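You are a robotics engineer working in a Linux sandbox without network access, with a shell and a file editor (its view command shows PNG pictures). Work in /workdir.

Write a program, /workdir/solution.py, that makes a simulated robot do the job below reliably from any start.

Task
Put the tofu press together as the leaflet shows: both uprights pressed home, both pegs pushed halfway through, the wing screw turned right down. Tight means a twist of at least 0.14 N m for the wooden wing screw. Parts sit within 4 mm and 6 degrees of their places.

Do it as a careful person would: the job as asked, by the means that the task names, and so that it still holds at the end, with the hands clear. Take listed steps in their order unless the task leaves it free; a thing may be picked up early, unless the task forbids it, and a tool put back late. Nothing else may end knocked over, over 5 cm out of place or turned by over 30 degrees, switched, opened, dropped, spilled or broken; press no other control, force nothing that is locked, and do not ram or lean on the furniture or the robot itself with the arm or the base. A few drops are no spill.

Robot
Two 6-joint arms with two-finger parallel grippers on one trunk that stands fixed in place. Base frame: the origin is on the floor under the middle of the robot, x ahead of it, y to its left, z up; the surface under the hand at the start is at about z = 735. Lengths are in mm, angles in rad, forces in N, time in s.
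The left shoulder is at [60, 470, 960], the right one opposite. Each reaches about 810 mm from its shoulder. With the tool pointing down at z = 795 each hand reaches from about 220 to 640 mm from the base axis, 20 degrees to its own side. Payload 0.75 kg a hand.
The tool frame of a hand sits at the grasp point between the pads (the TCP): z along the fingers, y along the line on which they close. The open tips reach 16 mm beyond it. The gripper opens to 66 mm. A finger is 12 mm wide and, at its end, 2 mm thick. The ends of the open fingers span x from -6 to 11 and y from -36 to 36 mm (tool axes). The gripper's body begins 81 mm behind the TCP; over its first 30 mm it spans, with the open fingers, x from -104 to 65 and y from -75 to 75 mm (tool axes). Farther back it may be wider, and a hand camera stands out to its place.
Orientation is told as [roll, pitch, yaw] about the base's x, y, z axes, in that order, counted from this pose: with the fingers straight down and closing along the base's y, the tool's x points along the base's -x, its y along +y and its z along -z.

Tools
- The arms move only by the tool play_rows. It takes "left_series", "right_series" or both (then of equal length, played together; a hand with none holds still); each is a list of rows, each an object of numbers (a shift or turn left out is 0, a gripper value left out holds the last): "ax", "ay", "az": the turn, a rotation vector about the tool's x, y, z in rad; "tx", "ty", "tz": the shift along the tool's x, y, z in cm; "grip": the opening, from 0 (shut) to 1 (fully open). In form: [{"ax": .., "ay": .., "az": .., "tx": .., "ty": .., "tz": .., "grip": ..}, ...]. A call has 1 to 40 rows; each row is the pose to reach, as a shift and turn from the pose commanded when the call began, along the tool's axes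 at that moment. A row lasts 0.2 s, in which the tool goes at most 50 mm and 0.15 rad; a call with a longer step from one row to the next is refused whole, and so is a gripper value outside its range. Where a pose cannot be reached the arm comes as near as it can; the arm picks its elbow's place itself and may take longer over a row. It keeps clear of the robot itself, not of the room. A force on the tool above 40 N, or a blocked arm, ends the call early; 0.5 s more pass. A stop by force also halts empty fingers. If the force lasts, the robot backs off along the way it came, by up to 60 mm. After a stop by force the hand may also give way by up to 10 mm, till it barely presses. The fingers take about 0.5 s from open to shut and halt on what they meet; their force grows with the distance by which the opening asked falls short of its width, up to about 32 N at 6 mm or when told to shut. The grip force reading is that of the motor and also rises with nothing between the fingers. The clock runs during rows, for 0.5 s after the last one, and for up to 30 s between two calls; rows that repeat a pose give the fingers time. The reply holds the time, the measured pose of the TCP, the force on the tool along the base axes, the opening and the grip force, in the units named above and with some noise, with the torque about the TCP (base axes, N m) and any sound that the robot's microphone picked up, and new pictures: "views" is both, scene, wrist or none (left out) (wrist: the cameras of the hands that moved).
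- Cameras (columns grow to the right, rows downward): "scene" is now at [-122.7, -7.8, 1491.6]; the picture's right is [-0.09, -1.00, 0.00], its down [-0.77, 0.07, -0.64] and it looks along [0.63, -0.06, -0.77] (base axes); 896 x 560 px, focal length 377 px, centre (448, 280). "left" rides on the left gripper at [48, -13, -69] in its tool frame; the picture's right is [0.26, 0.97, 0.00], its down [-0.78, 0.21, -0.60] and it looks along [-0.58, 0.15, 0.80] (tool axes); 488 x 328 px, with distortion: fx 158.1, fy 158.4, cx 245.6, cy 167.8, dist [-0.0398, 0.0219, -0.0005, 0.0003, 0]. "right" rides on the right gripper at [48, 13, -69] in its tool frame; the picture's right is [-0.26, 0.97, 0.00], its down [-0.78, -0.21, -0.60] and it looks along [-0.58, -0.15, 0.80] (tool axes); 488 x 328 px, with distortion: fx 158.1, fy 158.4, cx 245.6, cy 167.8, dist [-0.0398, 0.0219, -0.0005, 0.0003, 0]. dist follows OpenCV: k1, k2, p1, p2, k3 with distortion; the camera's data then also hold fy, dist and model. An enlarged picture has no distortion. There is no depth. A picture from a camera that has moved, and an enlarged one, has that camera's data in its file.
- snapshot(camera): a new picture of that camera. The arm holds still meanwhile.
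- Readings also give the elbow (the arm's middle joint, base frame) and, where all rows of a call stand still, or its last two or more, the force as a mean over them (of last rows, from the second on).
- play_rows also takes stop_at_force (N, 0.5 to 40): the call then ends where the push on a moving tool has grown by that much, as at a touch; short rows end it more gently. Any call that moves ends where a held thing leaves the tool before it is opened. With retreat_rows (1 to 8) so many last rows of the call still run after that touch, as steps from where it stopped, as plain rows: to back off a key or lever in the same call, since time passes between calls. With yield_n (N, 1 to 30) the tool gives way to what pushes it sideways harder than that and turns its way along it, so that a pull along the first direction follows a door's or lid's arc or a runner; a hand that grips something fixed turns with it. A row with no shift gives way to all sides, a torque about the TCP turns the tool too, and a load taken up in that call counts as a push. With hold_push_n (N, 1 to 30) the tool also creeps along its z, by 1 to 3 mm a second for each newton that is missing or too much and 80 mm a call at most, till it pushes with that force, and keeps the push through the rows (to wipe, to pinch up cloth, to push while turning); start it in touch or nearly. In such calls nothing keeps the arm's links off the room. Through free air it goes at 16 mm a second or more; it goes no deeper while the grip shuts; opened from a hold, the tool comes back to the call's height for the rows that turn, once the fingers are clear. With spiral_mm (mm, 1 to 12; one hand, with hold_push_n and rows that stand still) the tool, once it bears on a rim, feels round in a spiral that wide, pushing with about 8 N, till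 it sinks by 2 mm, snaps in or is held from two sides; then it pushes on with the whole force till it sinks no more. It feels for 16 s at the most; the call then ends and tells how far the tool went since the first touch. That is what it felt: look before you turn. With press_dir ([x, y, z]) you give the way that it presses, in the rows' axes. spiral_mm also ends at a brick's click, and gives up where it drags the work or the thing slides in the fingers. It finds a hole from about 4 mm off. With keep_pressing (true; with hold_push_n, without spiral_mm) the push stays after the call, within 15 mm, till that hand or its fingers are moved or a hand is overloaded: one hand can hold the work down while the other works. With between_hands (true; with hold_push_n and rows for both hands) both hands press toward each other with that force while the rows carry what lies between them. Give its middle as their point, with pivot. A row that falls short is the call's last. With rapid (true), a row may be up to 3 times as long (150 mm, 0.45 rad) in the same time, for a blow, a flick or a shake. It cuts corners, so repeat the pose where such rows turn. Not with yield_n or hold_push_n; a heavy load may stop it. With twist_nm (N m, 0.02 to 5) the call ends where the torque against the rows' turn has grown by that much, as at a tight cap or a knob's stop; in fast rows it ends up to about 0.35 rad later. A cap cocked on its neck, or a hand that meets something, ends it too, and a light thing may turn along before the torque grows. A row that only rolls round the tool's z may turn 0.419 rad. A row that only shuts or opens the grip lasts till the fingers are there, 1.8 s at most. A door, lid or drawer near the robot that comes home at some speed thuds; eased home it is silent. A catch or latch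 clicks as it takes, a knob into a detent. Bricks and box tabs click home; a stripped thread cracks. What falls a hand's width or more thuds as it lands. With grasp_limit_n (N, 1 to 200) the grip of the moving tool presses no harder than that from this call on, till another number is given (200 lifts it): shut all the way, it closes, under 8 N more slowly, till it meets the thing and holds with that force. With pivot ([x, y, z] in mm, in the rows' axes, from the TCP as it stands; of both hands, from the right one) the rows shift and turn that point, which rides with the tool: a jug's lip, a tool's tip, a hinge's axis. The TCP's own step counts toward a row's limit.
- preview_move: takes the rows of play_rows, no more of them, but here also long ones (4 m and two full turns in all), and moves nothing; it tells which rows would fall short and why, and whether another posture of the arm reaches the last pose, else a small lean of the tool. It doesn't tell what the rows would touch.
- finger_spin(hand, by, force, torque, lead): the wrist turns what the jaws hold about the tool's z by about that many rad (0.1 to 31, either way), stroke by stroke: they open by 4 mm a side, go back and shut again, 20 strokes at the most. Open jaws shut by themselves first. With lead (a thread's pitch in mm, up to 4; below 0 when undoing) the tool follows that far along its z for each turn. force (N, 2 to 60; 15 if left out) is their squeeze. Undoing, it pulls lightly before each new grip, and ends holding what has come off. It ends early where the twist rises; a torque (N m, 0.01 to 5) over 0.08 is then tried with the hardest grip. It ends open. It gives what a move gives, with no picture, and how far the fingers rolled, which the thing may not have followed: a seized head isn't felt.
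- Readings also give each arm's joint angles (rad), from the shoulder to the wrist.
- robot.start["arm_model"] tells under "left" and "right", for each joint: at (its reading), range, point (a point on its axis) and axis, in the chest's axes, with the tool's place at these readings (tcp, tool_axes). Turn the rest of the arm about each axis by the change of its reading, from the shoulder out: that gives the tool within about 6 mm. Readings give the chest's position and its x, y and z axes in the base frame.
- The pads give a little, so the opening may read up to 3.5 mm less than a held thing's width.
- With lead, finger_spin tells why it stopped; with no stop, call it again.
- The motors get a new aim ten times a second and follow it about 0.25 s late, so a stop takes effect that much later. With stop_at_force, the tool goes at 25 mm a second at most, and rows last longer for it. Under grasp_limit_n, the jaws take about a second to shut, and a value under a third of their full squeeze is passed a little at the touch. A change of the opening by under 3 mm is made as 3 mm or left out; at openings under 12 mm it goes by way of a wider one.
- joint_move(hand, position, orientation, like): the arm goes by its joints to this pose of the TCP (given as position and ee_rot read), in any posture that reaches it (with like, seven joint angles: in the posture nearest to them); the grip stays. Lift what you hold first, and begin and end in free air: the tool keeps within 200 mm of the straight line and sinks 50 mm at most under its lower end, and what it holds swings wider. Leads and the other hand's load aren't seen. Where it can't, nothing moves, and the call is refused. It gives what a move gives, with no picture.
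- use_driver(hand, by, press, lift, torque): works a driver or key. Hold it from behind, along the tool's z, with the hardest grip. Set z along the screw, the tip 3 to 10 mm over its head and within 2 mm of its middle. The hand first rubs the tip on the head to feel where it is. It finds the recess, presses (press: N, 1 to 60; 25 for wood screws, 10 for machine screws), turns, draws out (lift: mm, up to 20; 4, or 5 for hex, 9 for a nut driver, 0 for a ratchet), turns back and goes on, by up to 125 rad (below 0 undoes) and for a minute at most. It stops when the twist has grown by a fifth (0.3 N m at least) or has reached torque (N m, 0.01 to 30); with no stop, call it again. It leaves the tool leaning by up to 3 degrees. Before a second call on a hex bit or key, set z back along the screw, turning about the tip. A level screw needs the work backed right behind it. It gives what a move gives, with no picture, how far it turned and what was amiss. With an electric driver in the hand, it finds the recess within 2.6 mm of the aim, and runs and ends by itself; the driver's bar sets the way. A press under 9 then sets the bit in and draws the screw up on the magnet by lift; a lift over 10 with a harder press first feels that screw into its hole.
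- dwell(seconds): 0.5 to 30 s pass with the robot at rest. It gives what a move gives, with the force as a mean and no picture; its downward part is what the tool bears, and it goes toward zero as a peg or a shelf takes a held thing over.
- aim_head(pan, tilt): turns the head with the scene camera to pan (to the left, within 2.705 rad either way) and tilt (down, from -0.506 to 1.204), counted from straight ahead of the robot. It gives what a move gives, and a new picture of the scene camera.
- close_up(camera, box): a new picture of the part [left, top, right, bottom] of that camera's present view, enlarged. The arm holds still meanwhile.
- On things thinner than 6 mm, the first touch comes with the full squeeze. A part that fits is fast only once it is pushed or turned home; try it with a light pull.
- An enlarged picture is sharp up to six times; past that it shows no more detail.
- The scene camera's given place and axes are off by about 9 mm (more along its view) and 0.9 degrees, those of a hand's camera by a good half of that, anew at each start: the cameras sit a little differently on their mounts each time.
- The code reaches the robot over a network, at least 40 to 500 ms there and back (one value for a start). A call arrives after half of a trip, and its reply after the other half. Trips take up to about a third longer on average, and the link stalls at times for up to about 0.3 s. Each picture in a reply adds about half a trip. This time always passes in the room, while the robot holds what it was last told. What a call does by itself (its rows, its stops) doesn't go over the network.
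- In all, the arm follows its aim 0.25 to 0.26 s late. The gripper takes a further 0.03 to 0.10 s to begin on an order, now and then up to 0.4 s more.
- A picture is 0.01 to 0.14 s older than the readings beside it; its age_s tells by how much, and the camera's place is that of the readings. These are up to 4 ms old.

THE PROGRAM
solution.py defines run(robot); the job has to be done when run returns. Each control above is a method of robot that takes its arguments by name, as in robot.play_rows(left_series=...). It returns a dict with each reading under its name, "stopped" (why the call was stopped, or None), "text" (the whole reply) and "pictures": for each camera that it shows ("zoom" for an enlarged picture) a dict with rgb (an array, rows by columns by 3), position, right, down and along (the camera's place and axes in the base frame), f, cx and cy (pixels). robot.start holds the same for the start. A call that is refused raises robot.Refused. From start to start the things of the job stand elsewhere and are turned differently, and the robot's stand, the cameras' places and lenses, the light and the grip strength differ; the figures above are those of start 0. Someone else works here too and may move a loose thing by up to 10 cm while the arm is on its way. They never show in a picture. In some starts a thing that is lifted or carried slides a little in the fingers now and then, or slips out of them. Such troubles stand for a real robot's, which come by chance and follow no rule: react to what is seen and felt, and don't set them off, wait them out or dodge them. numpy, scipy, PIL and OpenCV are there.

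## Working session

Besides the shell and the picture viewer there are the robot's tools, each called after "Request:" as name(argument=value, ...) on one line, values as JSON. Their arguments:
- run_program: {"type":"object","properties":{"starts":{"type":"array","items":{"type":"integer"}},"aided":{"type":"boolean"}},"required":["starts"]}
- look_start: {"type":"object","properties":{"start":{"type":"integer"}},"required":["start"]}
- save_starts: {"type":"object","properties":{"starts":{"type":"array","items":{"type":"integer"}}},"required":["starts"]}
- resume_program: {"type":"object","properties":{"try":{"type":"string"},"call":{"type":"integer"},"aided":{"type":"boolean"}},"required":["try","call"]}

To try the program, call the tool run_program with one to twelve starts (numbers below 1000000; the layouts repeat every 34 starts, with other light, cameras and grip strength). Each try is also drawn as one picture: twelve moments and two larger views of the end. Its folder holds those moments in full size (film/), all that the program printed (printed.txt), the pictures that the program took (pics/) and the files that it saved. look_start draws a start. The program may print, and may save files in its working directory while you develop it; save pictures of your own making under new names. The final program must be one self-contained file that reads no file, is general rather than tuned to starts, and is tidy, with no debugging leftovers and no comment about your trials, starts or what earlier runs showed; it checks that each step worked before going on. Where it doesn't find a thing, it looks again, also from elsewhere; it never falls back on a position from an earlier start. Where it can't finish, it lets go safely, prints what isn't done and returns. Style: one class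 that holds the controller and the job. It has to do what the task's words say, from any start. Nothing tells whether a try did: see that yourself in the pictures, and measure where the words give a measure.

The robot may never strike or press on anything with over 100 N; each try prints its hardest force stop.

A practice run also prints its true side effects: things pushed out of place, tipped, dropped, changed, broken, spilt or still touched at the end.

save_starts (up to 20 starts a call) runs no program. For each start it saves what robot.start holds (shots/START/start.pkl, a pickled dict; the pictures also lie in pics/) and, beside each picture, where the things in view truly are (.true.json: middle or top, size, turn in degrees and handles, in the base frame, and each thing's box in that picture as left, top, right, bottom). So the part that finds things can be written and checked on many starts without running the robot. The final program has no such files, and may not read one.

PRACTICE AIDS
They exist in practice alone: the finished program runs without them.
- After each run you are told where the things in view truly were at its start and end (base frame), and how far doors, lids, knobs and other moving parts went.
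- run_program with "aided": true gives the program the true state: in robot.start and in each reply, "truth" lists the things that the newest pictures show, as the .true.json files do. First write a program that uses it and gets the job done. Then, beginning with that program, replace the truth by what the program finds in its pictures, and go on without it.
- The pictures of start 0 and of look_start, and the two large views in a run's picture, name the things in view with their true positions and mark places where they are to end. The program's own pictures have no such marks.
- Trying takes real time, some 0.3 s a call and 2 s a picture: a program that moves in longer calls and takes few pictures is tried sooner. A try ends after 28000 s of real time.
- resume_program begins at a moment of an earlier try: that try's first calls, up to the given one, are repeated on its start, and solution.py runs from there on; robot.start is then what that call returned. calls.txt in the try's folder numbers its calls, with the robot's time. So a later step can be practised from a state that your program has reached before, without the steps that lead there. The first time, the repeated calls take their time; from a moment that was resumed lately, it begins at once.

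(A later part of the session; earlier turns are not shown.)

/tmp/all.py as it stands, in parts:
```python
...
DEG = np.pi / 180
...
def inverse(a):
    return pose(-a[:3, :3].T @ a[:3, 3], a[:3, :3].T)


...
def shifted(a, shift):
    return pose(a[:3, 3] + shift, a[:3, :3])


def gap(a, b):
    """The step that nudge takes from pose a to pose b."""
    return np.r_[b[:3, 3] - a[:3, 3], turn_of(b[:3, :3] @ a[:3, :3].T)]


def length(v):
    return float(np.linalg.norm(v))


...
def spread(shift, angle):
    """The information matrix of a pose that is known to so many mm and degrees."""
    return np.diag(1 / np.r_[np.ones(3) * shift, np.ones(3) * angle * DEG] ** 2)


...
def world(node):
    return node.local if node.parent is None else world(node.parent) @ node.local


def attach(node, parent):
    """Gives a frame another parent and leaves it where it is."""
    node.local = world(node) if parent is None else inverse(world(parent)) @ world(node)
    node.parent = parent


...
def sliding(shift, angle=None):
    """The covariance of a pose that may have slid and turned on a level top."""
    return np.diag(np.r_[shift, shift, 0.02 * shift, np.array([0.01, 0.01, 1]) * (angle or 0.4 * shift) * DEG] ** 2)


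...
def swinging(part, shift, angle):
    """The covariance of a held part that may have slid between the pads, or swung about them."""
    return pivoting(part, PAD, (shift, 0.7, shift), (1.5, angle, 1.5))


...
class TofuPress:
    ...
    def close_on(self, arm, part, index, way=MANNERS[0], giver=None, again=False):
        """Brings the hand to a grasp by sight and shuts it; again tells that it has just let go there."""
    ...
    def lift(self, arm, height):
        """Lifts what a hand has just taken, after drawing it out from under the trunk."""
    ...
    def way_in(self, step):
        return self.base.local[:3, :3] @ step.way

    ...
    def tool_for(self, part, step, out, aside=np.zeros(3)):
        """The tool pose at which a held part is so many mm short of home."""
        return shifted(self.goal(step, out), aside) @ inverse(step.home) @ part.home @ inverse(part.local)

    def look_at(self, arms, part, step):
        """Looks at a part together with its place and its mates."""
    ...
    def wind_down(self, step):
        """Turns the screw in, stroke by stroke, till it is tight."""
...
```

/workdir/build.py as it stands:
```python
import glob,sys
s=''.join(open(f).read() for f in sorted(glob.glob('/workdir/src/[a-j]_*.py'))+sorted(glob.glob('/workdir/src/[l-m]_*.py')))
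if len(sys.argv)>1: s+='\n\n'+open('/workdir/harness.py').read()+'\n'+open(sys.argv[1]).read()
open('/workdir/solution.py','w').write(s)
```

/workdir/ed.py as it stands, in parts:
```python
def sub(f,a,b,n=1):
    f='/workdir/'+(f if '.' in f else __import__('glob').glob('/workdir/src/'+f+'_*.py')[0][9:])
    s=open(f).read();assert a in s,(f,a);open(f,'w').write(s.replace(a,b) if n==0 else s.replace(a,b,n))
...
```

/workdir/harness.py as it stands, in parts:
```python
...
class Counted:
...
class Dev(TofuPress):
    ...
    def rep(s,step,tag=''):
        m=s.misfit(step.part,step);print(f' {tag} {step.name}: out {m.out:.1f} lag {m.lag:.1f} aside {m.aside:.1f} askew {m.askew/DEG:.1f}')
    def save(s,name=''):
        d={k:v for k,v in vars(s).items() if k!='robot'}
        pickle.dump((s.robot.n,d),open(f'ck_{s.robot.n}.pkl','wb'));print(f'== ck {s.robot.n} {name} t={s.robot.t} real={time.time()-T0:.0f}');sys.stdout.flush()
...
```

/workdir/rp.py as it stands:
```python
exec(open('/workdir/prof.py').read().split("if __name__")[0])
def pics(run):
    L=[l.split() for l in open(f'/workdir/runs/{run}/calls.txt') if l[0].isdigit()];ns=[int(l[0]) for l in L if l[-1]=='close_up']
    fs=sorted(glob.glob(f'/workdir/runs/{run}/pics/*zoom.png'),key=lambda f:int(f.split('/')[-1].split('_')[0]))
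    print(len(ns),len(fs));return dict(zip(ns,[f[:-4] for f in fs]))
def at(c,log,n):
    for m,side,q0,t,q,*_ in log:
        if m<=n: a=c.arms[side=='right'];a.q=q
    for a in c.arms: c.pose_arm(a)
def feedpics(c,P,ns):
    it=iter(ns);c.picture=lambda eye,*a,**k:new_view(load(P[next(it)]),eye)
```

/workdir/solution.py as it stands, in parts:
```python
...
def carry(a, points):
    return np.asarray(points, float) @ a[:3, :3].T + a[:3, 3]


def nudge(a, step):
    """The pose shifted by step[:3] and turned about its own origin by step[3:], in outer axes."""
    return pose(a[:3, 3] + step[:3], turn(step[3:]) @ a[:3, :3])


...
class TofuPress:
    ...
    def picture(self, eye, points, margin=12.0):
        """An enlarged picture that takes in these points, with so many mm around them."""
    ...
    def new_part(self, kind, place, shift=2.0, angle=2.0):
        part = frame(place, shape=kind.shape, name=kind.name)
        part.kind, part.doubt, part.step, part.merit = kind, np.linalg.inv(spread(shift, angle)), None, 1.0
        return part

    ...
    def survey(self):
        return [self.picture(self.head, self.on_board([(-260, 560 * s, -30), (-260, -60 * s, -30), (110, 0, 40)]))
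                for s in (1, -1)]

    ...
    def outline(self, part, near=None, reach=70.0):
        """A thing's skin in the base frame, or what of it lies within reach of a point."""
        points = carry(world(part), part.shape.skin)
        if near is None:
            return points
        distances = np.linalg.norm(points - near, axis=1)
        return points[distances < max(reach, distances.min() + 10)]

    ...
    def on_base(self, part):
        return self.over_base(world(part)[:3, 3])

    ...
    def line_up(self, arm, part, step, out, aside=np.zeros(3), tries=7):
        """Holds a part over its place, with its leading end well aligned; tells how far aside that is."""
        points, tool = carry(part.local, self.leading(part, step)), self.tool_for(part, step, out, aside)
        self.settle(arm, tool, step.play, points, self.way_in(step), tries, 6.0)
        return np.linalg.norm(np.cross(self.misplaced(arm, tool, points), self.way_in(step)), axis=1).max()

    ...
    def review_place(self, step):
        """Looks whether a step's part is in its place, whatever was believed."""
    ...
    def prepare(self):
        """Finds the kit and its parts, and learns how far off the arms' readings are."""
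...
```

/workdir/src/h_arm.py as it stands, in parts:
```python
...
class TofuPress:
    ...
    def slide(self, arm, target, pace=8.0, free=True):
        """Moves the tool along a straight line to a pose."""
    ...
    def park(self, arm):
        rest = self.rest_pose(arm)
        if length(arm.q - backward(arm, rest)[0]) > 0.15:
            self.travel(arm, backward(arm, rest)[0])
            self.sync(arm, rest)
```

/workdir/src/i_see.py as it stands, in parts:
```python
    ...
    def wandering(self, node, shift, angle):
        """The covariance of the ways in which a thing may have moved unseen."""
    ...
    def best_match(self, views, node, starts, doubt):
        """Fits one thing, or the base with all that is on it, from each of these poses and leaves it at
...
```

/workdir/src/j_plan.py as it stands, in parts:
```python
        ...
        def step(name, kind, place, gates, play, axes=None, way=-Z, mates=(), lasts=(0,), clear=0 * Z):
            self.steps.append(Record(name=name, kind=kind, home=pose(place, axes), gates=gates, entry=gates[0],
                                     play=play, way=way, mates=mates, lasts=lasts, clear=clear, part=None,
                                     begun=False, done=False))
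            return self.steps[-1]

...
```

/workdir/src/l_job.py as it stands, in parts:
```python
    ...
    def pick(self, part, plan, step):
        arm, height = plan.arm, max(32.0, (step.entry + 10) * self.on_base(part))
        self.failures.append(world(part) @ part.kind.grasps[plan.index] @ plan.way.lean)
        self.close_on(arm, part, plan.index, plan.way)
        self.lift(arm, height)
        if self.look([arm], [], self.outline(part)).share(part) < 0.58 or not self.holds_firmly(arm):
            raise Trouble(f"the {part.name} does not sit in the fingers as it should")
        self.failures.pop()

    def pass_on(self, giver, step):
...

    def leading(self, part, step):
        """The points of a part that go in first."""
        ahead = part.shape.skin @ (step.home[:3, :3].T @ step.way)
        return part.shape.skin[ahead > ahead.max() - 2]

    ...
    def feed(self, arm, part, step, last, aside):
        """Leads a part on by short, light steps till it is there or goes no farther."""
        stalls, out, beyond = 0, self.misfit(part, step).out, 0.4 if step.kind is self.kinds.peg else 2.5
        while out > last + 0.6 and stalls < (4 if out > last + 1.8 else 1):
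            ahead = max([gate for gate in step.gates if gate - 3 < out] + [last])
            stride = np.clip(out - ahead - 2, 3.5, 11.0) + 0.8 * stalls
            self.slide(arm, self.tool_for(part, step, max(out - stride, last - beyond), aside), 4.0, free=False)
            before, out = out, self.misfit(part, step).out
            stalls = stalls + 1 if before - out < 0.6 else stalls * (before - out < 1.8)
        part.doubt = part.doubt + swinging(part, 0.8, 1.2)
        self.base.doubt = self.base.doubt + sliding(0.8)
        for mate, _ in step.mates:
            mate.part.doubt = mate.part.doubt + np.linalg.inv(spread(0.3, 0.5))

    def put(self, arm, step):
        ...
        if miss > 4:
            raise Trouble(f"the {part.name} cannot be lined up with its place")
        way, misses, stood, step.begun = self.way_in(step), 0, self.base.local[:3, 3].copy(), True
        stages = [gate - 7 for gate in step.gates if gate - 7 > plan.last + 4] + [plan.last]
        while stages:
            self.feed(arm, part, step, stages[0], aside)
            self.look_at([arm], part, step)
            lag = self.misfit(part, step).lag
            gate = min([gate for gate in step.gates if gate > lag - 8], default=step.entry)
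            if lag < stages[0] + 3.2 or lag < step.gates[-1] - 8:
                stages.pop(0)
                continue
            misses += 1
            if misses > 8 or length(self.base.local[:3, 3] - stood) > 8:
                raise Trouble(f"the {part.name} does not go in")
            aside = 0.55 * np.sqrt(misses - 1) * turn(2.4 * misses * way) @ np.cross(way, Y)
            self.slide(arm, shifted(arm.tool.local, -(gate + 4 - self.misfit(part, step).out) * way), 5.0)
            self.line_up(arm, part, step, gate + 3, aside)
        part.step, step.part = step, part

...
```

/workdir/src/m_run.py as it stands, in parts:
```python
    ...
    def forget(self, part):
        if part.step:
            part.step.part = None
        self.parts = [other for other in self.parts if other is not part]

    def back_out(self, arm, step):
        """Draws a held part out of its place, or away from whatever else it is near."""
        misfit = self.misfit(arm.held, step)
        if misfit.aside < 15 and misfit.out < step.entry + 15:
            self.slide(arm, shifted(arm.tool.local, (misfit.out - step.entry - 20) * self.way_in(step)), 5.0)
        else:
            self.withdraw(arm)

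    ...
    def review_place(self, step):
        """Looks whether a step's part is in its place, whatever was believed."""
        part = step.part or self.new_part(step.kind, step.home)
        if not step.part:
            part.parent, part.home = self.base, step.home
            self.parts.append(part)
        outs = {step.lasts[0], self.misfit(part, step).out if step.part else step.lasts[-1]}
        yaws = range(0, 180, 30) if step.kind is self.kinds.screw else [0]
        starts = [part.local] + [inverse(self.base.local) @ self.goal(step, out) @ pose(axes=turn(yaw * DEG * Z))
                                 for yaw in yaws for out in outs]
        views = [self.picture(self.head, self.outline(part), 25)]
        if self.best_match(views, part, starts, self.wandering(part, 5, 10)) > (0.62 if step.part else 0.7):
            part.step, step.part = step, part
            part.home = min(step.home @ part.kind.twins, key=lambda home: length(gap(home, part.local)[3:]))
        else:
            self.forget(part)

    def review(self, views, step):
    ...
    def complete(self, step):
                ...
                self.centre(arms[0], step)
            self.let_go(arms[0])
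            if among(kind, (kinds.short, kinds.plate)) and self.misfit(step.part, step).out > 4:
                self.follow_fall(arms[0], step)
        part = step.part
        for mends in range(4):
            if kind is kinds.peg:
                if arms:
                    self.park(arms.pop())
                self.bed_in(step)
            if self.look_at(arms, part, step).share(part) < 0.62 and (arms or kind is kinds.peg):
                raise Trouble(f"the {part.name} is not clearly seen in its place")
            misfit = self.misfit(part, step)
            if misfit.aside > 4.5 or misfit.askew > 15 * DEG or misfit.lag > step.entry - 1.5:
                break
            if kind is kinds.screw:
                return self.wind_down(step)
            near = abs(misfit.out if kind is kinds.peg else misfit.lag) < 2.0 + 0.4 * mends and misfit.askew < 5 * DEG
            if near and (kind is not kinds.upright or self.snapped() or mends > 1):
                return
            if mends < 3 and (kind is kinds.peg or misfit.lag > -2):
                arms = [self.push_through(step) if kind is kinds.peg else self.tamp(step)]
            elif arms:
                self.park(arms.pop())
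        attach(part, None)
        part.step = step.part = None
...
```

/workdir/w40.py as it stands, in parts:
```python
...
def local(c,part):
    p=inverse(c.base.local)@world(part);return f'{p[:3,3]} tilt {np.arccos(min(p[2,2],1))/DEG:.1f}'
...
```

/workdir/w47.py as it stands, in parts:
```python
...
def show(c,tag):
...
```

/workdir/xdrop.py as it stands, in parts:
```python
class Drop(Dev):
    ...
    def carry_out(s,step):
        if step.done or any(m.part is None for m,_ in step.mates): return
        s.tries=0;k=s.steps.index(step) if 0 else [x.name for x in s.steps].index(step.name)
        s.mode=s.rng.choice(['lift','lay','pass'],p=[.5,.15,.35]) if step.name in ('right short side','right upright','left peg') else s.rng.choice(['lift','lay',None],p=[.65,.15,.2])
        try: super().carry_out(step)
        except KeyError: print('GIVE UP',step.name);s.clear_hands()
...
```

```bash
cd /workdir && cat harness.py; cat x8.py xfull.py; sed -n 1,40p w11.py
```

```text
import pickle,os,time,sys,traceback
np.set_printoptions(precision=1,suppress=True,linewidth=200)
_d=open('/workdir/dev.py').read();exec(_d[_d.index('def draw'):])
U=np.array([1,1,1,57.3,57.3,57.3])
class Counted:
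    def __init__(s,r,n=0): s.r=r;s.n=n;s.start=r.start;s.Refused=r.Refused;s.t=0
    def __getattr__(s,k):
        f=getattr(s.r,k)
        def g(**a):
            o=f(**a);s.n+=1;s.t=o.get('time_s',s.t);s.last=o
            if o.get('stopped'): print('   STOPPED',s.n,k,o['stopped'])
            return o
        return g
sz=lambda g:f'{length(g[:3]):.1f}/{length(g[3:])/DEG:.1f}'
class Dev(TofuPress):
    def look(s,arms,parts,points,**k):
        nodes=[a.tool for a in arms]+[p for p in parts if not any(a.held is p for a in arms)]+[a.held for a in arms if a.held];b0=s.base.local.copy();before=[n.local.copy() for n in nodes]
        r=super().look(arms,parts,points,**k)
        th=[s.base,s.board]+[p for p in s.parts if p.step or any(p is n for n in nodes)]
        os.makedirs('looks',exist_ok=True)
        tile([draw(v,th,s.blockers(),560/v.size[1]) for v in r.views],len(r.views),f'looks/{s.robot.n:04d}.jpg')
        print(f'  look {s.robot.n} all {r.share(*th):.2f} base {r.share(s.base):.2f} {sz(gap(b0,s.base.local))}',*[f"| {n.name or 'tool'} {sz(gap(b,n.local))}"+(f' {r.share(n):.2f}' if n.name else '') for n,b in zip(nodes,before)])
        return r
    def follow(s,arm,postures,*a,**k):
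        q0=arm.q.copy();b=arm.bias.copy();r=super().follow(arm,postures,*a,**k)
        s.log.append((s.robot.n,arm.side,q0,np.array(postures)[-1],arm.q.copy(),arm.aim.copy(),b,a,k,arm.force));return r
    def take(s,reply):
        r=super().take(reply)
        for l in reply.get('text','').split('\n'):
            if l.startswith('heard'): print('   SOUND',getattr(s.robot,'n',0),l)
        return r
    def slide(s,arm,target,pace=8.0,free=True):
        super().slide(arm,target,pace,free)
        if getattr(s,'cur',None) and arm.held and hasattr(arm.held,'home') and not free:
            m=s.misfit(arm.held,s.cur);s.trace.append(f'{m.out:.1f}/{m.aside:.1f}')
    def settle(s,arm,target,tolerance=1.0,points=(PAD,),*a,**k):
        n=s.robot.n;ok=super().settle(arm,target,tolerance,points,*a,**k)
        if not ok or s.robot.n-n>2: print(f'  settle {s.robot.n} x{s.robot.n-n} {ok} tol {tolerance} miss {np.linalg.norm(s.misplaced(arm,target,points),axis=1).max():.1f}')
        return ok
    def feed(s,arm,part,step,*a,**k):
        s.cur=step;m=s.misfit(part,step);s.trace=[f'{m.out:.1f}/{m.aside:.1f}']
        try: return super().feed(arm,part,step,*a,**k)
        finally: s.cur=None;print('  feed',s.robot.n,*s.trace,'F',arm.force)
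    def plan_pick(s,part,step):
        t=time.time();o=super().plan_pick(part,step);k=part.kind;g=k.grasps[o.index]
        if not getattr(s,'quiet',0): print(f'  plan {part.name} {o.arm.side} cost {o.cost:.1f} way {o.way.cost} direct {o.direct} w{k.widths[o.index]} pad {carry(g,PAD)} tilt {np.arccos(-(world(part)@g)[2,2])/DEG:.0f} ({time.time()-t:.1f}s)')
        return o
    def plan_meeting(s,giver,part,step):
        t=time.time();o=super().plan_meeting(giver,part,step)
        if o is None: print('  no meeting');return o
        k=part.kind;g=k.grasps[o.index]
        print(f'  meet cost {o.cost:.1f} w{k.widths[o.index]} pad {carry(g,PAD)} at {o.place[:3,3]} ({time.time()-t:.1f}s)');return o
    def close_on(s,arm,part,*a,**k):
        super().close_on(arm,part,*a,**k);print(f"  grasp {s.robot.n} {arm.side} w{part.width} gap {arm.opening} F{s.robot.last[arm.side+'_grasp_force']} tilt {np.arccos(-arm.tool.local[2,2])/DEG:.0f}")
    def let_go(s,arm,*a):
        p=arm.held
        if p.step and p.parent is arm.tool: s.rep(p.step,'held')
        super().let_go(arm,*a)
    def stroke(s,arm,step,angle):
        r=super().stroke(arm,step,angle)
        print(f'  stroke {s.robot.n} {angle/DEG:.0f} halted {r} out {s.misfit(step.part,step).out:.1f} head {heading(world(step.part))/DEG:.0f} base {heading(s.base.local)/DEG:.1f} Tz {arm.torque[2]:.2f} gap {arm.opening}');return r
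    def find(s,kind,views):
        p=super().find(kind,views);print('  find',s.robot.n,kind.name,*((p.local[:3,3],p.local[:3,2],f'{p.merit:.2f}') if p else ['NONE']));return p
    def forget(s,p): print('  forget',p.name);super().forget(p)
    def best_match(s,views,node,*a):
        r=super().best_match(views,node,*a);print(f'  best_match {s.robot.n} {node.name or "base"} {r:.2f}');return r
    def take_wing(s,step):
        p=super().take_wing(step)
        if p.ahead: print(f'  ahead {p.ahead/DEG:.0f}')
        return p
    def tamp(s,step): s.rep(step,'TAMP');return super().tamp(step)
    def push_through(s,step): s.rep(step,'PUSH');return super().push_through(step)
    def lay_aside(s,*a): print('  LAY ASIDE',s.robot.n);s.quiet=True;super().lay_aside(*a);s.quiet=False
    def recover(s,step,th):
        s.ntr=getattr(s,'ntr',0)+1;s.save('trouble')
        if s.ntr>9 or time.time()-T0>6000: print('CAP');raise SystemExit
        super().recover(step,th);s.show(f'looks/rec{s.robot.n}',s.survey()) if 0 else None
    def review(s,views,step):
        super().review(views,step);s.show(f'looks/{s.robot.n:04d}',views)
    def prepare(s):
        if not s.steps:
            super().prepare();print('  base',s.base.local[:3,3],*[a.error[:6]/DEG for a in s.arms]);s.save('prepared')
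    def carry_out(s,step):
        if step.done and not s.steps[-1].done: return
        print('##',step.name)
        if getattr(s,'troubled',False):
            s.troubled=False
            try: TofuPress.recover(s,step,False)
            except Trouble as t: print(t)
        super().carry_out(step);s.rep(step,'DONE');s.save()
        if step.name==getattr(s,'until',None): raise SystemExit
    def put(s,arm,step): s.save('fetched');super().put(arm,step)
    def wind_down(s,step): s.save('wind');super().wind_down(step)
    def run(s):
        try: super().run()
        except SystemExit: pass
        finally:
            for st in s.steps:
                if st.part: s.rep(st,'END')
            if s.base: print('base',s.base.local[:3,3],f'{heading(s.base.local)/DEG:.1f} t={s.robot.t} calls {s.robot.n} real={time.time()-T0:.0f}')
    def rep(s,step,tag=''):
        m=s.misfit(step.part,step);print(f' {tag} {step.name}: out {m.out:.1f} lag {m.lag:.1f} aside {m.aside:.1f} askew {m.askew/DEG:.1f}')
    def save(s,name=''):
        d={k:v for k,v in vars(s).items() if k!='robot'}
        pickle.dump((s.robot.n,d),open(f'ck_{s.robot.n}.pkl','wb'));print(f'== ck {s.robot.n} {name} t={s.robot.t} real={time.time()-T0:.0f}');sys.stdout.flush()
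    def show(s,name,views,things=None):
        tile([draw(v,things or [s.base,s.board]+s.parts,s.blockers()) for v in views],2,name+'.jpg')
def begin(robot,ck=None):
    global T0;T0=time.time()
    if ck is None:
        c=Dev(Counted(robot));c.log=[];return c
    n,d=pickle.load(open('/workdir/runs/'+ck,'rb'));c=Dev.__new__(Dev);c.failures=[];c.tight=False;vars(c).update(d);c.robot=Counted(robot,n)
    fresh=kinds_of_part();c.until=None
    for k,v in vars(c.kinds).items(): vars(v).update(vars(getattr(fresh,k)))
    for p in c.parts: p.shape=p.kind.shape;p.widest=getattr(p,'widest',66);p.merit=getattr(p,'merit',1)
    c.base.shape=base_shape();c.board.shape=board_shape();c.trunk.shape=trunk_shape([a.shoulder for a in c.arms]);c.trunk.local=pose(np.mean([a.error[6:9] for a in c.arms],0))
    if not hasattr(c.table,'fronts'): c.table.fronts=np.full(100,130)
    old=c.steps;c.steps=[];c.lay_out_steps()
    for a,b in zip(old,c.steps):
        b.part=a.part;b.begun=getattr(a,'begun',False);b.done=getattr(a,'done',bool(a.part) and a is not old[-1])
        if a.part: a.part.step=b;a.part.home=pose(b.home[:3,3],a.part.home[:3,:3])
    return c
def run(robot):
    c=begin(robot,'044_start261/ck_306.pkl');c.until='right upright';c.ntr=6;c.run()
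def run(robot):
    begin(robot).run()
exec(open('/workdir/rp.py').read())
def after(run,n,count=2):
    P=pics(run);L={int(l.split()[0]):l for l in open(f'/workdir/runs/{run}/calls.txt') if l[0].isdigit()}
    ns=[k for k in sorted(P) if k>n];out=[]
    for k in ns:
        p=load(P[k])
        if p['rgb'].shape[1]==896 and p['f']<1500: out.append((k,p))
        if len(out)==count: break
    return out
if __name__=='__main__':
    ims=[]
    for run,n in (('031_start137',88),('031_start147',90),('031_start137',769)):
        for k,p in after(run,n): print(run,k,p['f']);ims.append(p['rgb'][...,::-1].copy())
    tile([cv2.resize(i,None,fx=.85,fy=.85,interpolation=cv2.INTER_AREA) for i in ims],2)
```

```bash
cd /workdir && cat rp.py; tail -8 src/j_plan.py; sed -n 96,215p src/h_arm.py
```

```text
exec(open('/workdir/prof.py').read().split("if __name__")[0])
def pics(run):
    L=[l.split() for l in open(f'/workdir/runs/{run}/calls.txt') if l[0].isdigit()];ns=[int(l[0]) for l in L if l[-1]=='close_up']
    fs=sorted(glob.glob(f'/workdir/runs/{run}/pics/*zoom.png'),key=lambda f:int(f.split('/')[-1].split('_')[0]))
    print(len(ns),len(fs));return dict(zip(ns,[f[:-4] for f in fs]))
def at(c,log,n):
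    for m,side,q0,t,q,*_ in log:
        if m<=n: a=c.arms[side=='right'];a.q=q
    for a in c.arms: c.pose_arm(a)
def feedpics(c,P,ns):
    it=iter(ns);c.picture=lambda eye,*a,**k:new_view(load(P[next(it)]),eye)
        step("block", kinds.block, (0, 0, 38), [50, 28], 0.8, mates=[(plate, (0, 0, 30))])
        posts = [step(name + " upright", kinds.upright, (0, k * POST_Y, 53), [18], 0.5) for name, k in sides]
        beam = step("beam", kinds.beam, (0, 0, 88), [48], 0.7,
                    mates=[(post, post.home[:3, 3] + 65 * Z) for post in posts])
        for (name, k), post in zip(sides, posts):
            step(name + " peg", kinds.peg, (0, k * POST_Y, 105.1), [52, 29], 0.6, turn(np.pi / 2 * Y), X,
                 [(post, (0, k * POST_Y, 105))], (0, 26), 4 * Z)
        step("wing screw", kinds.screw, (0, 0, 101.2), [34.3], 0.8, mates=[(beam, (0, 0, 100))], lasts=(19,))
        self.pose_arm(arm)

    # ------------------------------------------------------------ moving

    STIFFNESS = np.array([80, 280, 280, 57, 100, 16]) * 1000.0

    def lag(self, arm, q, sense):
        """How far the joints come to rest from their aim: they sag, and friction holds them back."""
        points = forward(arm, q)[2]
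        far = length((points[3] - points[1])[:2]) / 550
        sag = np.array([0, 23 * far, 7, 0, 4, 0]) / 1000
        friction = np.array([1.2, 6 + 9 * far, 7, 3, 2, 3]) / 1000
        return sag - sense * friction + (arm.bias[0] * (1 - sense) + arm.bias[1] * (1 + sense)) / 2

    def play(self, arm, aims, paces, **options):
        """Leads the motors through these aims, each at so many mm a row."""
        stations, here = [], arm.aim
        for aim, pace in zip(aims, np.broadcast_to(paces, len(aims))):
            aim = np.clip(aim, arm.limits[:, 0] + 0.02, arm.limits[:, 1] - 0.02)
            line = forward(arm, np.linspace(here, aim, 9))[0]
            steps = np.array([gap(a, b) for a, b in zip(line, line[1:])])
            longest = 8 * max(np.linalg.norm(steps[:, :3], axis=1).max(),
                              330 * np.linalg.norm(steps[:, 3:], axis=1).max())
            stations += list(np.linspace(here, aim, int(longest / pace) + 2)[1:])
            here = aim
        opening = options.pop("opening", None)
        for first in range(0, len(stations), 39):
            batch = stations[first:first + 39]
            changes = inverse(forward(arm, arm.aim)[0]) @ forward(arm, np.array(batch))[0]
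            rows = [dict(zip(("tx", "ty", "tz", "ax", "ay", "az"),
                             np.r_[c[:3, 3] / 10, turn_of(c[:3, :3])].tolist())) for c in changes]
            if opening is not None:
                rows.append({**rows[-1], "grip": float(opening / FULL_OPENING)})
            reply = self.take(self.robot.play_rows(**{arm.side + "_series": rows}, **options))
            cause = reply["stopped"] or next((reply[key] for key in reply if "out of reach" in key), None)
            arm.aim = self.idle_aim(arm) if cause else batch[-1]
            if cause:
                raise Trouble(f"the {arm.side} arm was stopped: {cause}")
            if arm.held and arm.opening < max(arm.held.width - 6, 2.5):
                raise Trouble(f"the {arm.held.name} has slipped")

    def idle_aim(self, arm):
        """The aim at which the arm stays where it is and presses on nothing."""
        return arm.q - self.lag(arm, arm.q, np.zeros(6))

    def follow(self, arm, postures, pace=25.0, free=True, **options):
        """Takes the joints through these postures, making up for sag and friction. In free air it
        learns from what is left over, and ends with the aims where the joints do not creep."""
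        aims, paces, here, last = [], [], arm.q, None
        for q, speed in zip(postures, np.broadcast_to(pace, len(postures))):
            sense = np.clip((q - here) / 0.002, -1, 1)
            if last is None or np.abs(sense - last)[:3].max() > 0.9:
                aims.append(here - self.lag(arm, here, sense))
                paces.append(45)
            aims.append(q - self.lag(arm, q, sense))
            paces.append(speed)
            here, last = q, sense
        ending = [aims[-1]] + [aims[-1], here - self.lag(arm, here, last * [1, 0.4, 0.4, 1, 1, 1])] * free
        self.play(arm, aims + ending, paces + [45] * len(ending), **options)
        if free:
            left = np.clip(arm.q - here, -0.012, 0.012) * [0.5, 0.7, 0.6, 0.3, 0.4, 0.3]
            arm.bias += left * np.clip(np.abs(last) * [0.7 - 0.3 * last, 0.7 + 0.3 * last], 0, 1)
            arm.bias = np.clip(arm.bias, -0.03, 0.03)

    def slide(self, arm, target, pace=8.0, free=True):
        """Moves the tool along a straight line to a pose."""
        step = gap(arm.tool.local, target)
        count = int(max(length(step[:3]) / 12, length(step[3:]) / 0.08)) + 1
        postures = [arm.q]
        for k in range(count):
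            postures.append(self.posture(arm, nudge(arm.tool.local, step * (k + 1) / count), postures[-1]))
        self.follow(arm, postures[1:], pace, free)

    def misplaced(self, arm, target, points):
        """How far points that ride with the tool are from where the target pose has them."""
        return carry(target, points) - carry(arm.tool.local, points)

    def settle(self, arm, target, tolerance=1.0, points=(PAD,), loose=None, tries=6, pace=8.0):
        """Moves to a pose and corrects till the points are there. It is less strict along loose, and
        with each further try."""
        for k in range(tries):
            self.slide(arm, target, pace)
            miss = self.misplaced(arm, target, points)
            if loose is not None:
                miss = miss - 0.85 * np.outer(miss @ loose, loose)
            if np.linalg.norm(miss, axis=1).max() < tolerance * (1 + 0.2 * k):
                return True
        return False

    def bear(self, arm, tool, point, force):
        """Aims the motors so that the tool, stopped at this pose, exerts a force at a point."""
        q = self.posture(arm, tool, arm.q)
        rows = jacobian(arm, q)
        yielding = rows.T @ np.r_[force, np.cross(point - tool[:3, 3], force)] / self.STIFFNESS
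        sense = np.linalg.solve(rows, np.r_[force, 0, 0, 0])
        sense = np.clip(4 * sense / np.abs(sense).max(), -1, 1)
        self.play(arm, [q - self.lag(arm, q, sense) + yielding] * 4, 4.0)

    def grip(self, arm, opening):
        row = {"grip": float(np.clip(opening / FULL_OPENING, 0, 1))}
        self.take(self.robot.play_rows(**{arm.side + "_series": [row] * 2}))

    def obstacles(self, arm=None, without=()):
        """The solids that an arm must keep clear of."""
        nodes = [self.trunk, self.table, self.board, self.base] + self.parts
        if arm is not None:
            nodes += [self.other(arm).tool] + self.other(arm).links
            without = (*without, arm.held)
        return solids_of([n for n in nodes if not among(n, without)])

    def room_along(self, arm, postures, solids):
        tools = forward(arm, postures + arm.error[:6])[0]
        tools[:, :3, 3] += arm.error[6:9]
        room = hand_room(tools, arm.opening, solids, 40.0)
        if arm.held:
            skin = carry(arm.held.local, arm.held.shape.skin)
            room = np.minimum(room, clearance(carry_all(tools, skin), 0, solids, 40.0).min(1))
        return room, tools[:, :3, 3]

    def best_way(self, arm, ending, margin):
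```

```bash
cd /workdir && cp -r src /tmp/src_048 && cat > /tmp/e3.py <<'EOF'
from ed import *
sub('l', '''    def leading(self, part, step):''', '''    def caught(self, part, step):
        """Whether a part is beside its place, or has not got past the gates on its way."""
        misfit, gate = self.misfit(part, step), step.entry if step.kind is self.kinds.peg else step.gates[-1]
        return misfit.aside > 4.5 or misfit.askew > 15 * DEG or misfit.lag > gate - 1.5

    def entered(self, part, step):
        """Whether a part is somewhere on its way in."""
        misfit = self.misfit(part, step)
        return misfit.aside < 15 and misfit.out < step.entry + 15

    def nearest_home(self, part, step):
        """Of a part's like turns in its place, the one that it is nearest to."""
        here = inverse(self.base.local) @ world(part)
        return min(step.home @ part.kind.twins, key=lambda home: length(gap(home, here)[3:]))

    def leading(self, part, step):''')
sub('l', '''        part.doubt = part.doubt + swinging(part, 0.8, 1.2)
        self.base.doubt = self.base.doubt + sliding(0.8)
        for mate, _ in step.mates:
            mate.part.doubt = mate.part.doubt + np.linalg.inv(spread(0.3, 0.5))
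''', '''        self.rubbed(part, step)

    def rubbed(self, part, step):
        """Allows for what may have shifted as a held part moved in its place. One that goes in at two
        ends may have swung far, and a long side may have tipped in its groove."""
        part.doubt = part.doubt + swinging(part, 0.8, 5.0 if len(step.mates) == 2 else 1.2)
        self.base.doubt = self.base.doubt + sliding(0.8)
        for mate, _ in step.mates:
            tipped = self.wandering(mate.part, 1, 5) * (mate.kind is self.kinds.long)
            mate.part.doubt = mate.part.doubt + np.linalg.inv(spread(0.3, 0.5)) + tipped

    def ease_out(self, arm, step):
        """Draws a held part back past the gate at which it has caught, and sets it straight on the
        way so that it does not wedge. Tells that gate."""
        part, lag = arm.held, self.misfit(arm.held, step).lag
        gate = min([gate for gate in step.gates if gate > lag - 8], default=step.entry)
        self.slide(arm, self.tool_for(part, step, gate + 4), 5.0)
        self.rubbed(part, step)
        return gate
''')
sub('l', '''            gate = min([gate for gate in step.gates if gate > lag - 8], default=step.entry)
            if lag < stages[0]''', '''            if lag < stages[0]''')
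sub('l', '''            self.slide(arm, shifted(arm.tool.local, -(gate + 4 - self.misfit(part, step).out) * way), 5.0)
''', '''            gate = self.ease_out(arm, step)
            self.look_at([arm], part, step)
''')
sub('l', '''        self.close_on(arm, part, plan.index, plan.way)
        self.lift(arm, height)
''', '''        self.close_on(arm, part, plan.index, plan.way)
        if self.entered(part, step) and self.misfit(part, step).askew < 25 * DEG:
            part.home = self.nearest_home(part, step)
            height -= self.ease_out(arm, step) - 6
        self.lift(arm, height)
''')
sub('m', '''        misfit = self.misfit(arm.held, step)
        if misfit.aside < 15 and misfit.out < step.entry + 15:
            self.slide(arm, shifted(arm.tool.local, (misfit.out - step.entry - 20) * self.way_in(step)), 5.0)
''', '''        if self.entered(arm.held, step):
            shift = (self.misfit(arm.held, step).out - step.entry - 20) * self.way_in(step)
            self.slide(arm, shifted(arm.tool.local, shift), 5.0)
''')
sub('m', '''        if self.best_match(views, part, starts, self.wandering(part, 5, 10)) > (0.62 if step.part else 0.7):
            part.step, step.part = step, part
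            part.home = min(step.home @ part.kind.twins, key=lambda home: length(gap(home, part.local)[3:]))
        else:
            self.forget(part)
''', '''        if self.best_match(views, part, starts, self.wandering(part, 5, 10)) < (0.62 if step.part else 0.7):
            self.forget(part)
        elif self.caught(part, step):
            attach(part, None)
            part.step = step.part = None
        else:
            part.step, step.part, part.home = step, part, self.nearest_home(part, step)
''')
sub('m', '''            misfit = self.misfit(part, step)
            if misfit.aside > 4.5 or misfit.askew > 15 * DEG or misfit.lag > step.entry - 1.5:
                break
            if kind is kinds.screw:
                return self.wind_down(step)
''', '''            if self.caught(part, step):
                break
            if kind is kinds.screw:
                return self.wind_down(step)
            misfit = self.misfit(part, step)
''')
sub('m', '''                self.park(arms.pop())
        attach(part, None)
''', '''                self.park(arms.pop())
        else:
            step.begun = kind is kinds.peg
        attach(part, None)
''')
EOF
python3 /tmp/e3.py && python3 build.py && sed -n 28,62p src/m_run.py; grep -n "def posture" -A16 src/h_arm.py;  grep -n "def missing" -A4 src/i_see.py; grep -n "def withdraw" -A16 src/h_arm.py
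```

```text
            doubt = sliding(shift, min(0.5 * shift, 12))
            share = self.best_match(views, self.base, [start, self.base.local.copy()], doubt)
            if share > best[0] + 0.03:
                best = (share, self.base.local)
            if share > 0.76:
                break
        self.base.local = start if best[1] is None else best[1]
        if best[1] is None:
            raise Trouble("the base is not in sight")

    def review_place(self, step):
        """Looks whether a step's part is in its place, whatever was believed."""
        part = step.part or self.new_part(step.kind, step.home)
        if not step.part:
            part.parent, part.home = self.base, step.home
            self.parts.append(part)
        outs = {step.lasts[0], self.misfit(part, step).out if step.part else step.lasts[-1]}
        yaws = range(0, 180, 30) if step.kind is self.kinds.screw else [0]
        starts = [part.local] + [inverse(self.base.local) @ self.goal(step, out) @ pose(axes=turn(yaw * DEG * Z))
                                 for yaw in yaws for out in outs]
        views = [self.picture(self.head, self.outline(part), 25)]
        if self.best_match(views, part, starts, self.wandering(part, 5, 10)) < (0.62 if step.part else 0.7):
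            self.forget(part)
        elif self.caught(part, step):
            attach(part, None)
            part.step = step.part = None
        else:
            part.step, step.part, part.home = step, part, self.nearest_home(part, step)

    def review(self, views, step):
        """Checks the loose parts against these pictures, and seeks those that are gone. One that was
        on its way in and is found nowhere else for certain may have dropped into its place."""
        for part in [part for part in self.parts if part.parent is None]:
            start, doubt = part.local.copy(), part.doubt + self.wandering(part, 1.5, 2)
            result = self.match(views, [part], [part], [start], [doubt])
75:    def posture(self, arm, tool, near=None):
76-        """The readings at which the tool truly has this pose."""
77-        q = backward(arm, shifted(nudge(tool, -arm.error[9:]), -arm.error[6:9]))[0] - arm.error[:6]
78-        return q if near is None else near + (q - near + np.pi) % (2 * np.pi) - np.pi
79-
80-    def error_rows(self, arm):
81-        return np.c_[jacobian(arm, arm.q + arm.error[:6]), np.eye(6)[:, :3], np.eye(6)]
82-
83-    def tool_doubt(self, arm):
84-        rows = self.error_rows(arm)
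85-        return rows @ arm.doubt @ rows.T
86-
87-    def correct(self, arm, covariance):
88-        """Takes the tool's pose as a fit has left it into the arm's error."""
89-        seen, before = arm.tool.local, self.tool_doubt(arm)
90-        gain = arm.doubt @ self.error_rows(arm).T @ np.linalg.inv(before)
91-        for _ in range(3):
277:    def missing(self, kind):
278-        return sum(step.kind is kind for step in self.steps) - sum(part.kind is kind for part in self.parts)
279-
280-    def find_parts(self, views):
281-        """Seeks whatever parts are not accounted for, the large ones first."""
245:    def withdraw(self, arm):
246-        """Draws a hand out of whatever it is near, by the way with the most room."""
247-        solids = self.obstacles(arm)
248-        ways = [-arm.tool.local[:3, 2], Z, unit(Z - arm.tool.local[:3, 2]), -X]
249-        lines = [np.array([self.posture(arm, shifted(arm.tool.local, d * way), arm.q) for d in (0, 8, 16, 28, 45)])
250-                 for way in ways]
251-        rooms = [self.room_along(arm, line, solids)[0] for line in lines]
252-        if rooms[0][0] < 20:
253-            merits = [np.minimum(room, 3).sum() + 0.02 * room[-1] for room in rooms]
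254-            self.follow(arm, lines[int(np.argmax(merits))][1:], 8.0)
255-
256-    def rest_pose(self, arm):
257-        return pose(arm.shoulder + [240, 130 * np.sign(arm.shoulder[1]), 90], TOOL_DOWN)
258-
259-    def sync(self, arm, tool):
260-        """Goes to a pose by the joints, after which the motors' aim is known exactly."""
261-        aim = backward(arm, tool)[0]
```

```bash
cd /workdir && cat > x9.py <<'EOF'
class D2(Dev):
    def feed(s,arm,part,step,last,aside):
        if s.inject and step.kind is s.kinds.short and last<30 and not getattr(step,'injected',0):
            step.injected=1;w=world(part);k=1 if step.home[1,3]>0 else -1
            part.local=inverse(arm.tool.local)@nudge(w,np.array([s.inject*k,0,0,0,4*DEG*k,0]));print('  INJECT',s.inject*k,4*k)
            s.line_up(arm,part,step,36,aside,3)
        r=super().feed(arm,part,step,last,aside)
        if step.kind is s.kinds.short: s.save('fed')
        return r
    def look_at(s,arms,part,step):
        r=super().look_at(arms,part,step)
        if step.kind is s.kinds.short:
            m=s.misfit(part,step);print(f'    out {m.out:.1f} lag {m.lag:.1f} aside {m.aside:.1f} askew {m.askew/DEG:.1f} leans',*[f'{np.arcsin(world(a.part)[:3,2]@s.base.local[:3,0])/DEG:.1f}' for a,_ in step.mates])
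        return r
    def ease_out(s,arm,step):
        print('  EASE',s.robot.n);return super().ease_out(arm,step)
def run(robot):
    global T0;T0=time.time()
    c=D2(Counted(robot));c.log=[];c.until='right short side';c.ntr=4;c.inject=0
    if robot.start['time_s']>1:
        c.prepare()
        v=c.survey()
        for st in c.steps[:3]:
            st.begun=True
            for p in [p for p in c.parts if p.kind is st.kind and not p.step]:
                if c.on_base(p) or abs(carry(inverse(c.board.local),p.local[:3,3])[0]-(-30))>10: c.forget(p)
            if st.kind is c.kinds.long:
                c.review_place(st);st.done=True
                if not st.part:
                    p=c.new_part(st.kind,st.home);p.parent,p.home=c.base,st.home;c.parts.append(p);p.step,st.part=st,p;print('forced')
                    c.best_match(v,p,[st.home],c.wandering(p,10,20))
                c.rep(st)
        st=c.steps[2];p=c.new_part(st.kind,st.home);p.parent=c.base;c.parts.append(p)
        views=[c.picture(c.head,c.outline(c.base))]
        c.best_match(views,p,[nudge(st.home,np.array([-9,0,15,0,-17*DEG,0]))],np.linalg.inv(spread(1.5,1.5)));attach(p,None)
        c.show('state',views);c.troubled=True
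    else:
        n=int(os.getcwd().split('start')[-1].split('/')[0]) if 'start' in os.getcwd() else 0
        c.inject={285:0,319:1.5,353:-1.5}.get(n,2.0 if n else 1.5);print('cwd',os.getcwd(),c.inject)
    c.run()
EOF
python3 build.py x9.py && python3 -c "
import ast;ast.parse(open('solution.py').read())"
```

```text
(no output)
```

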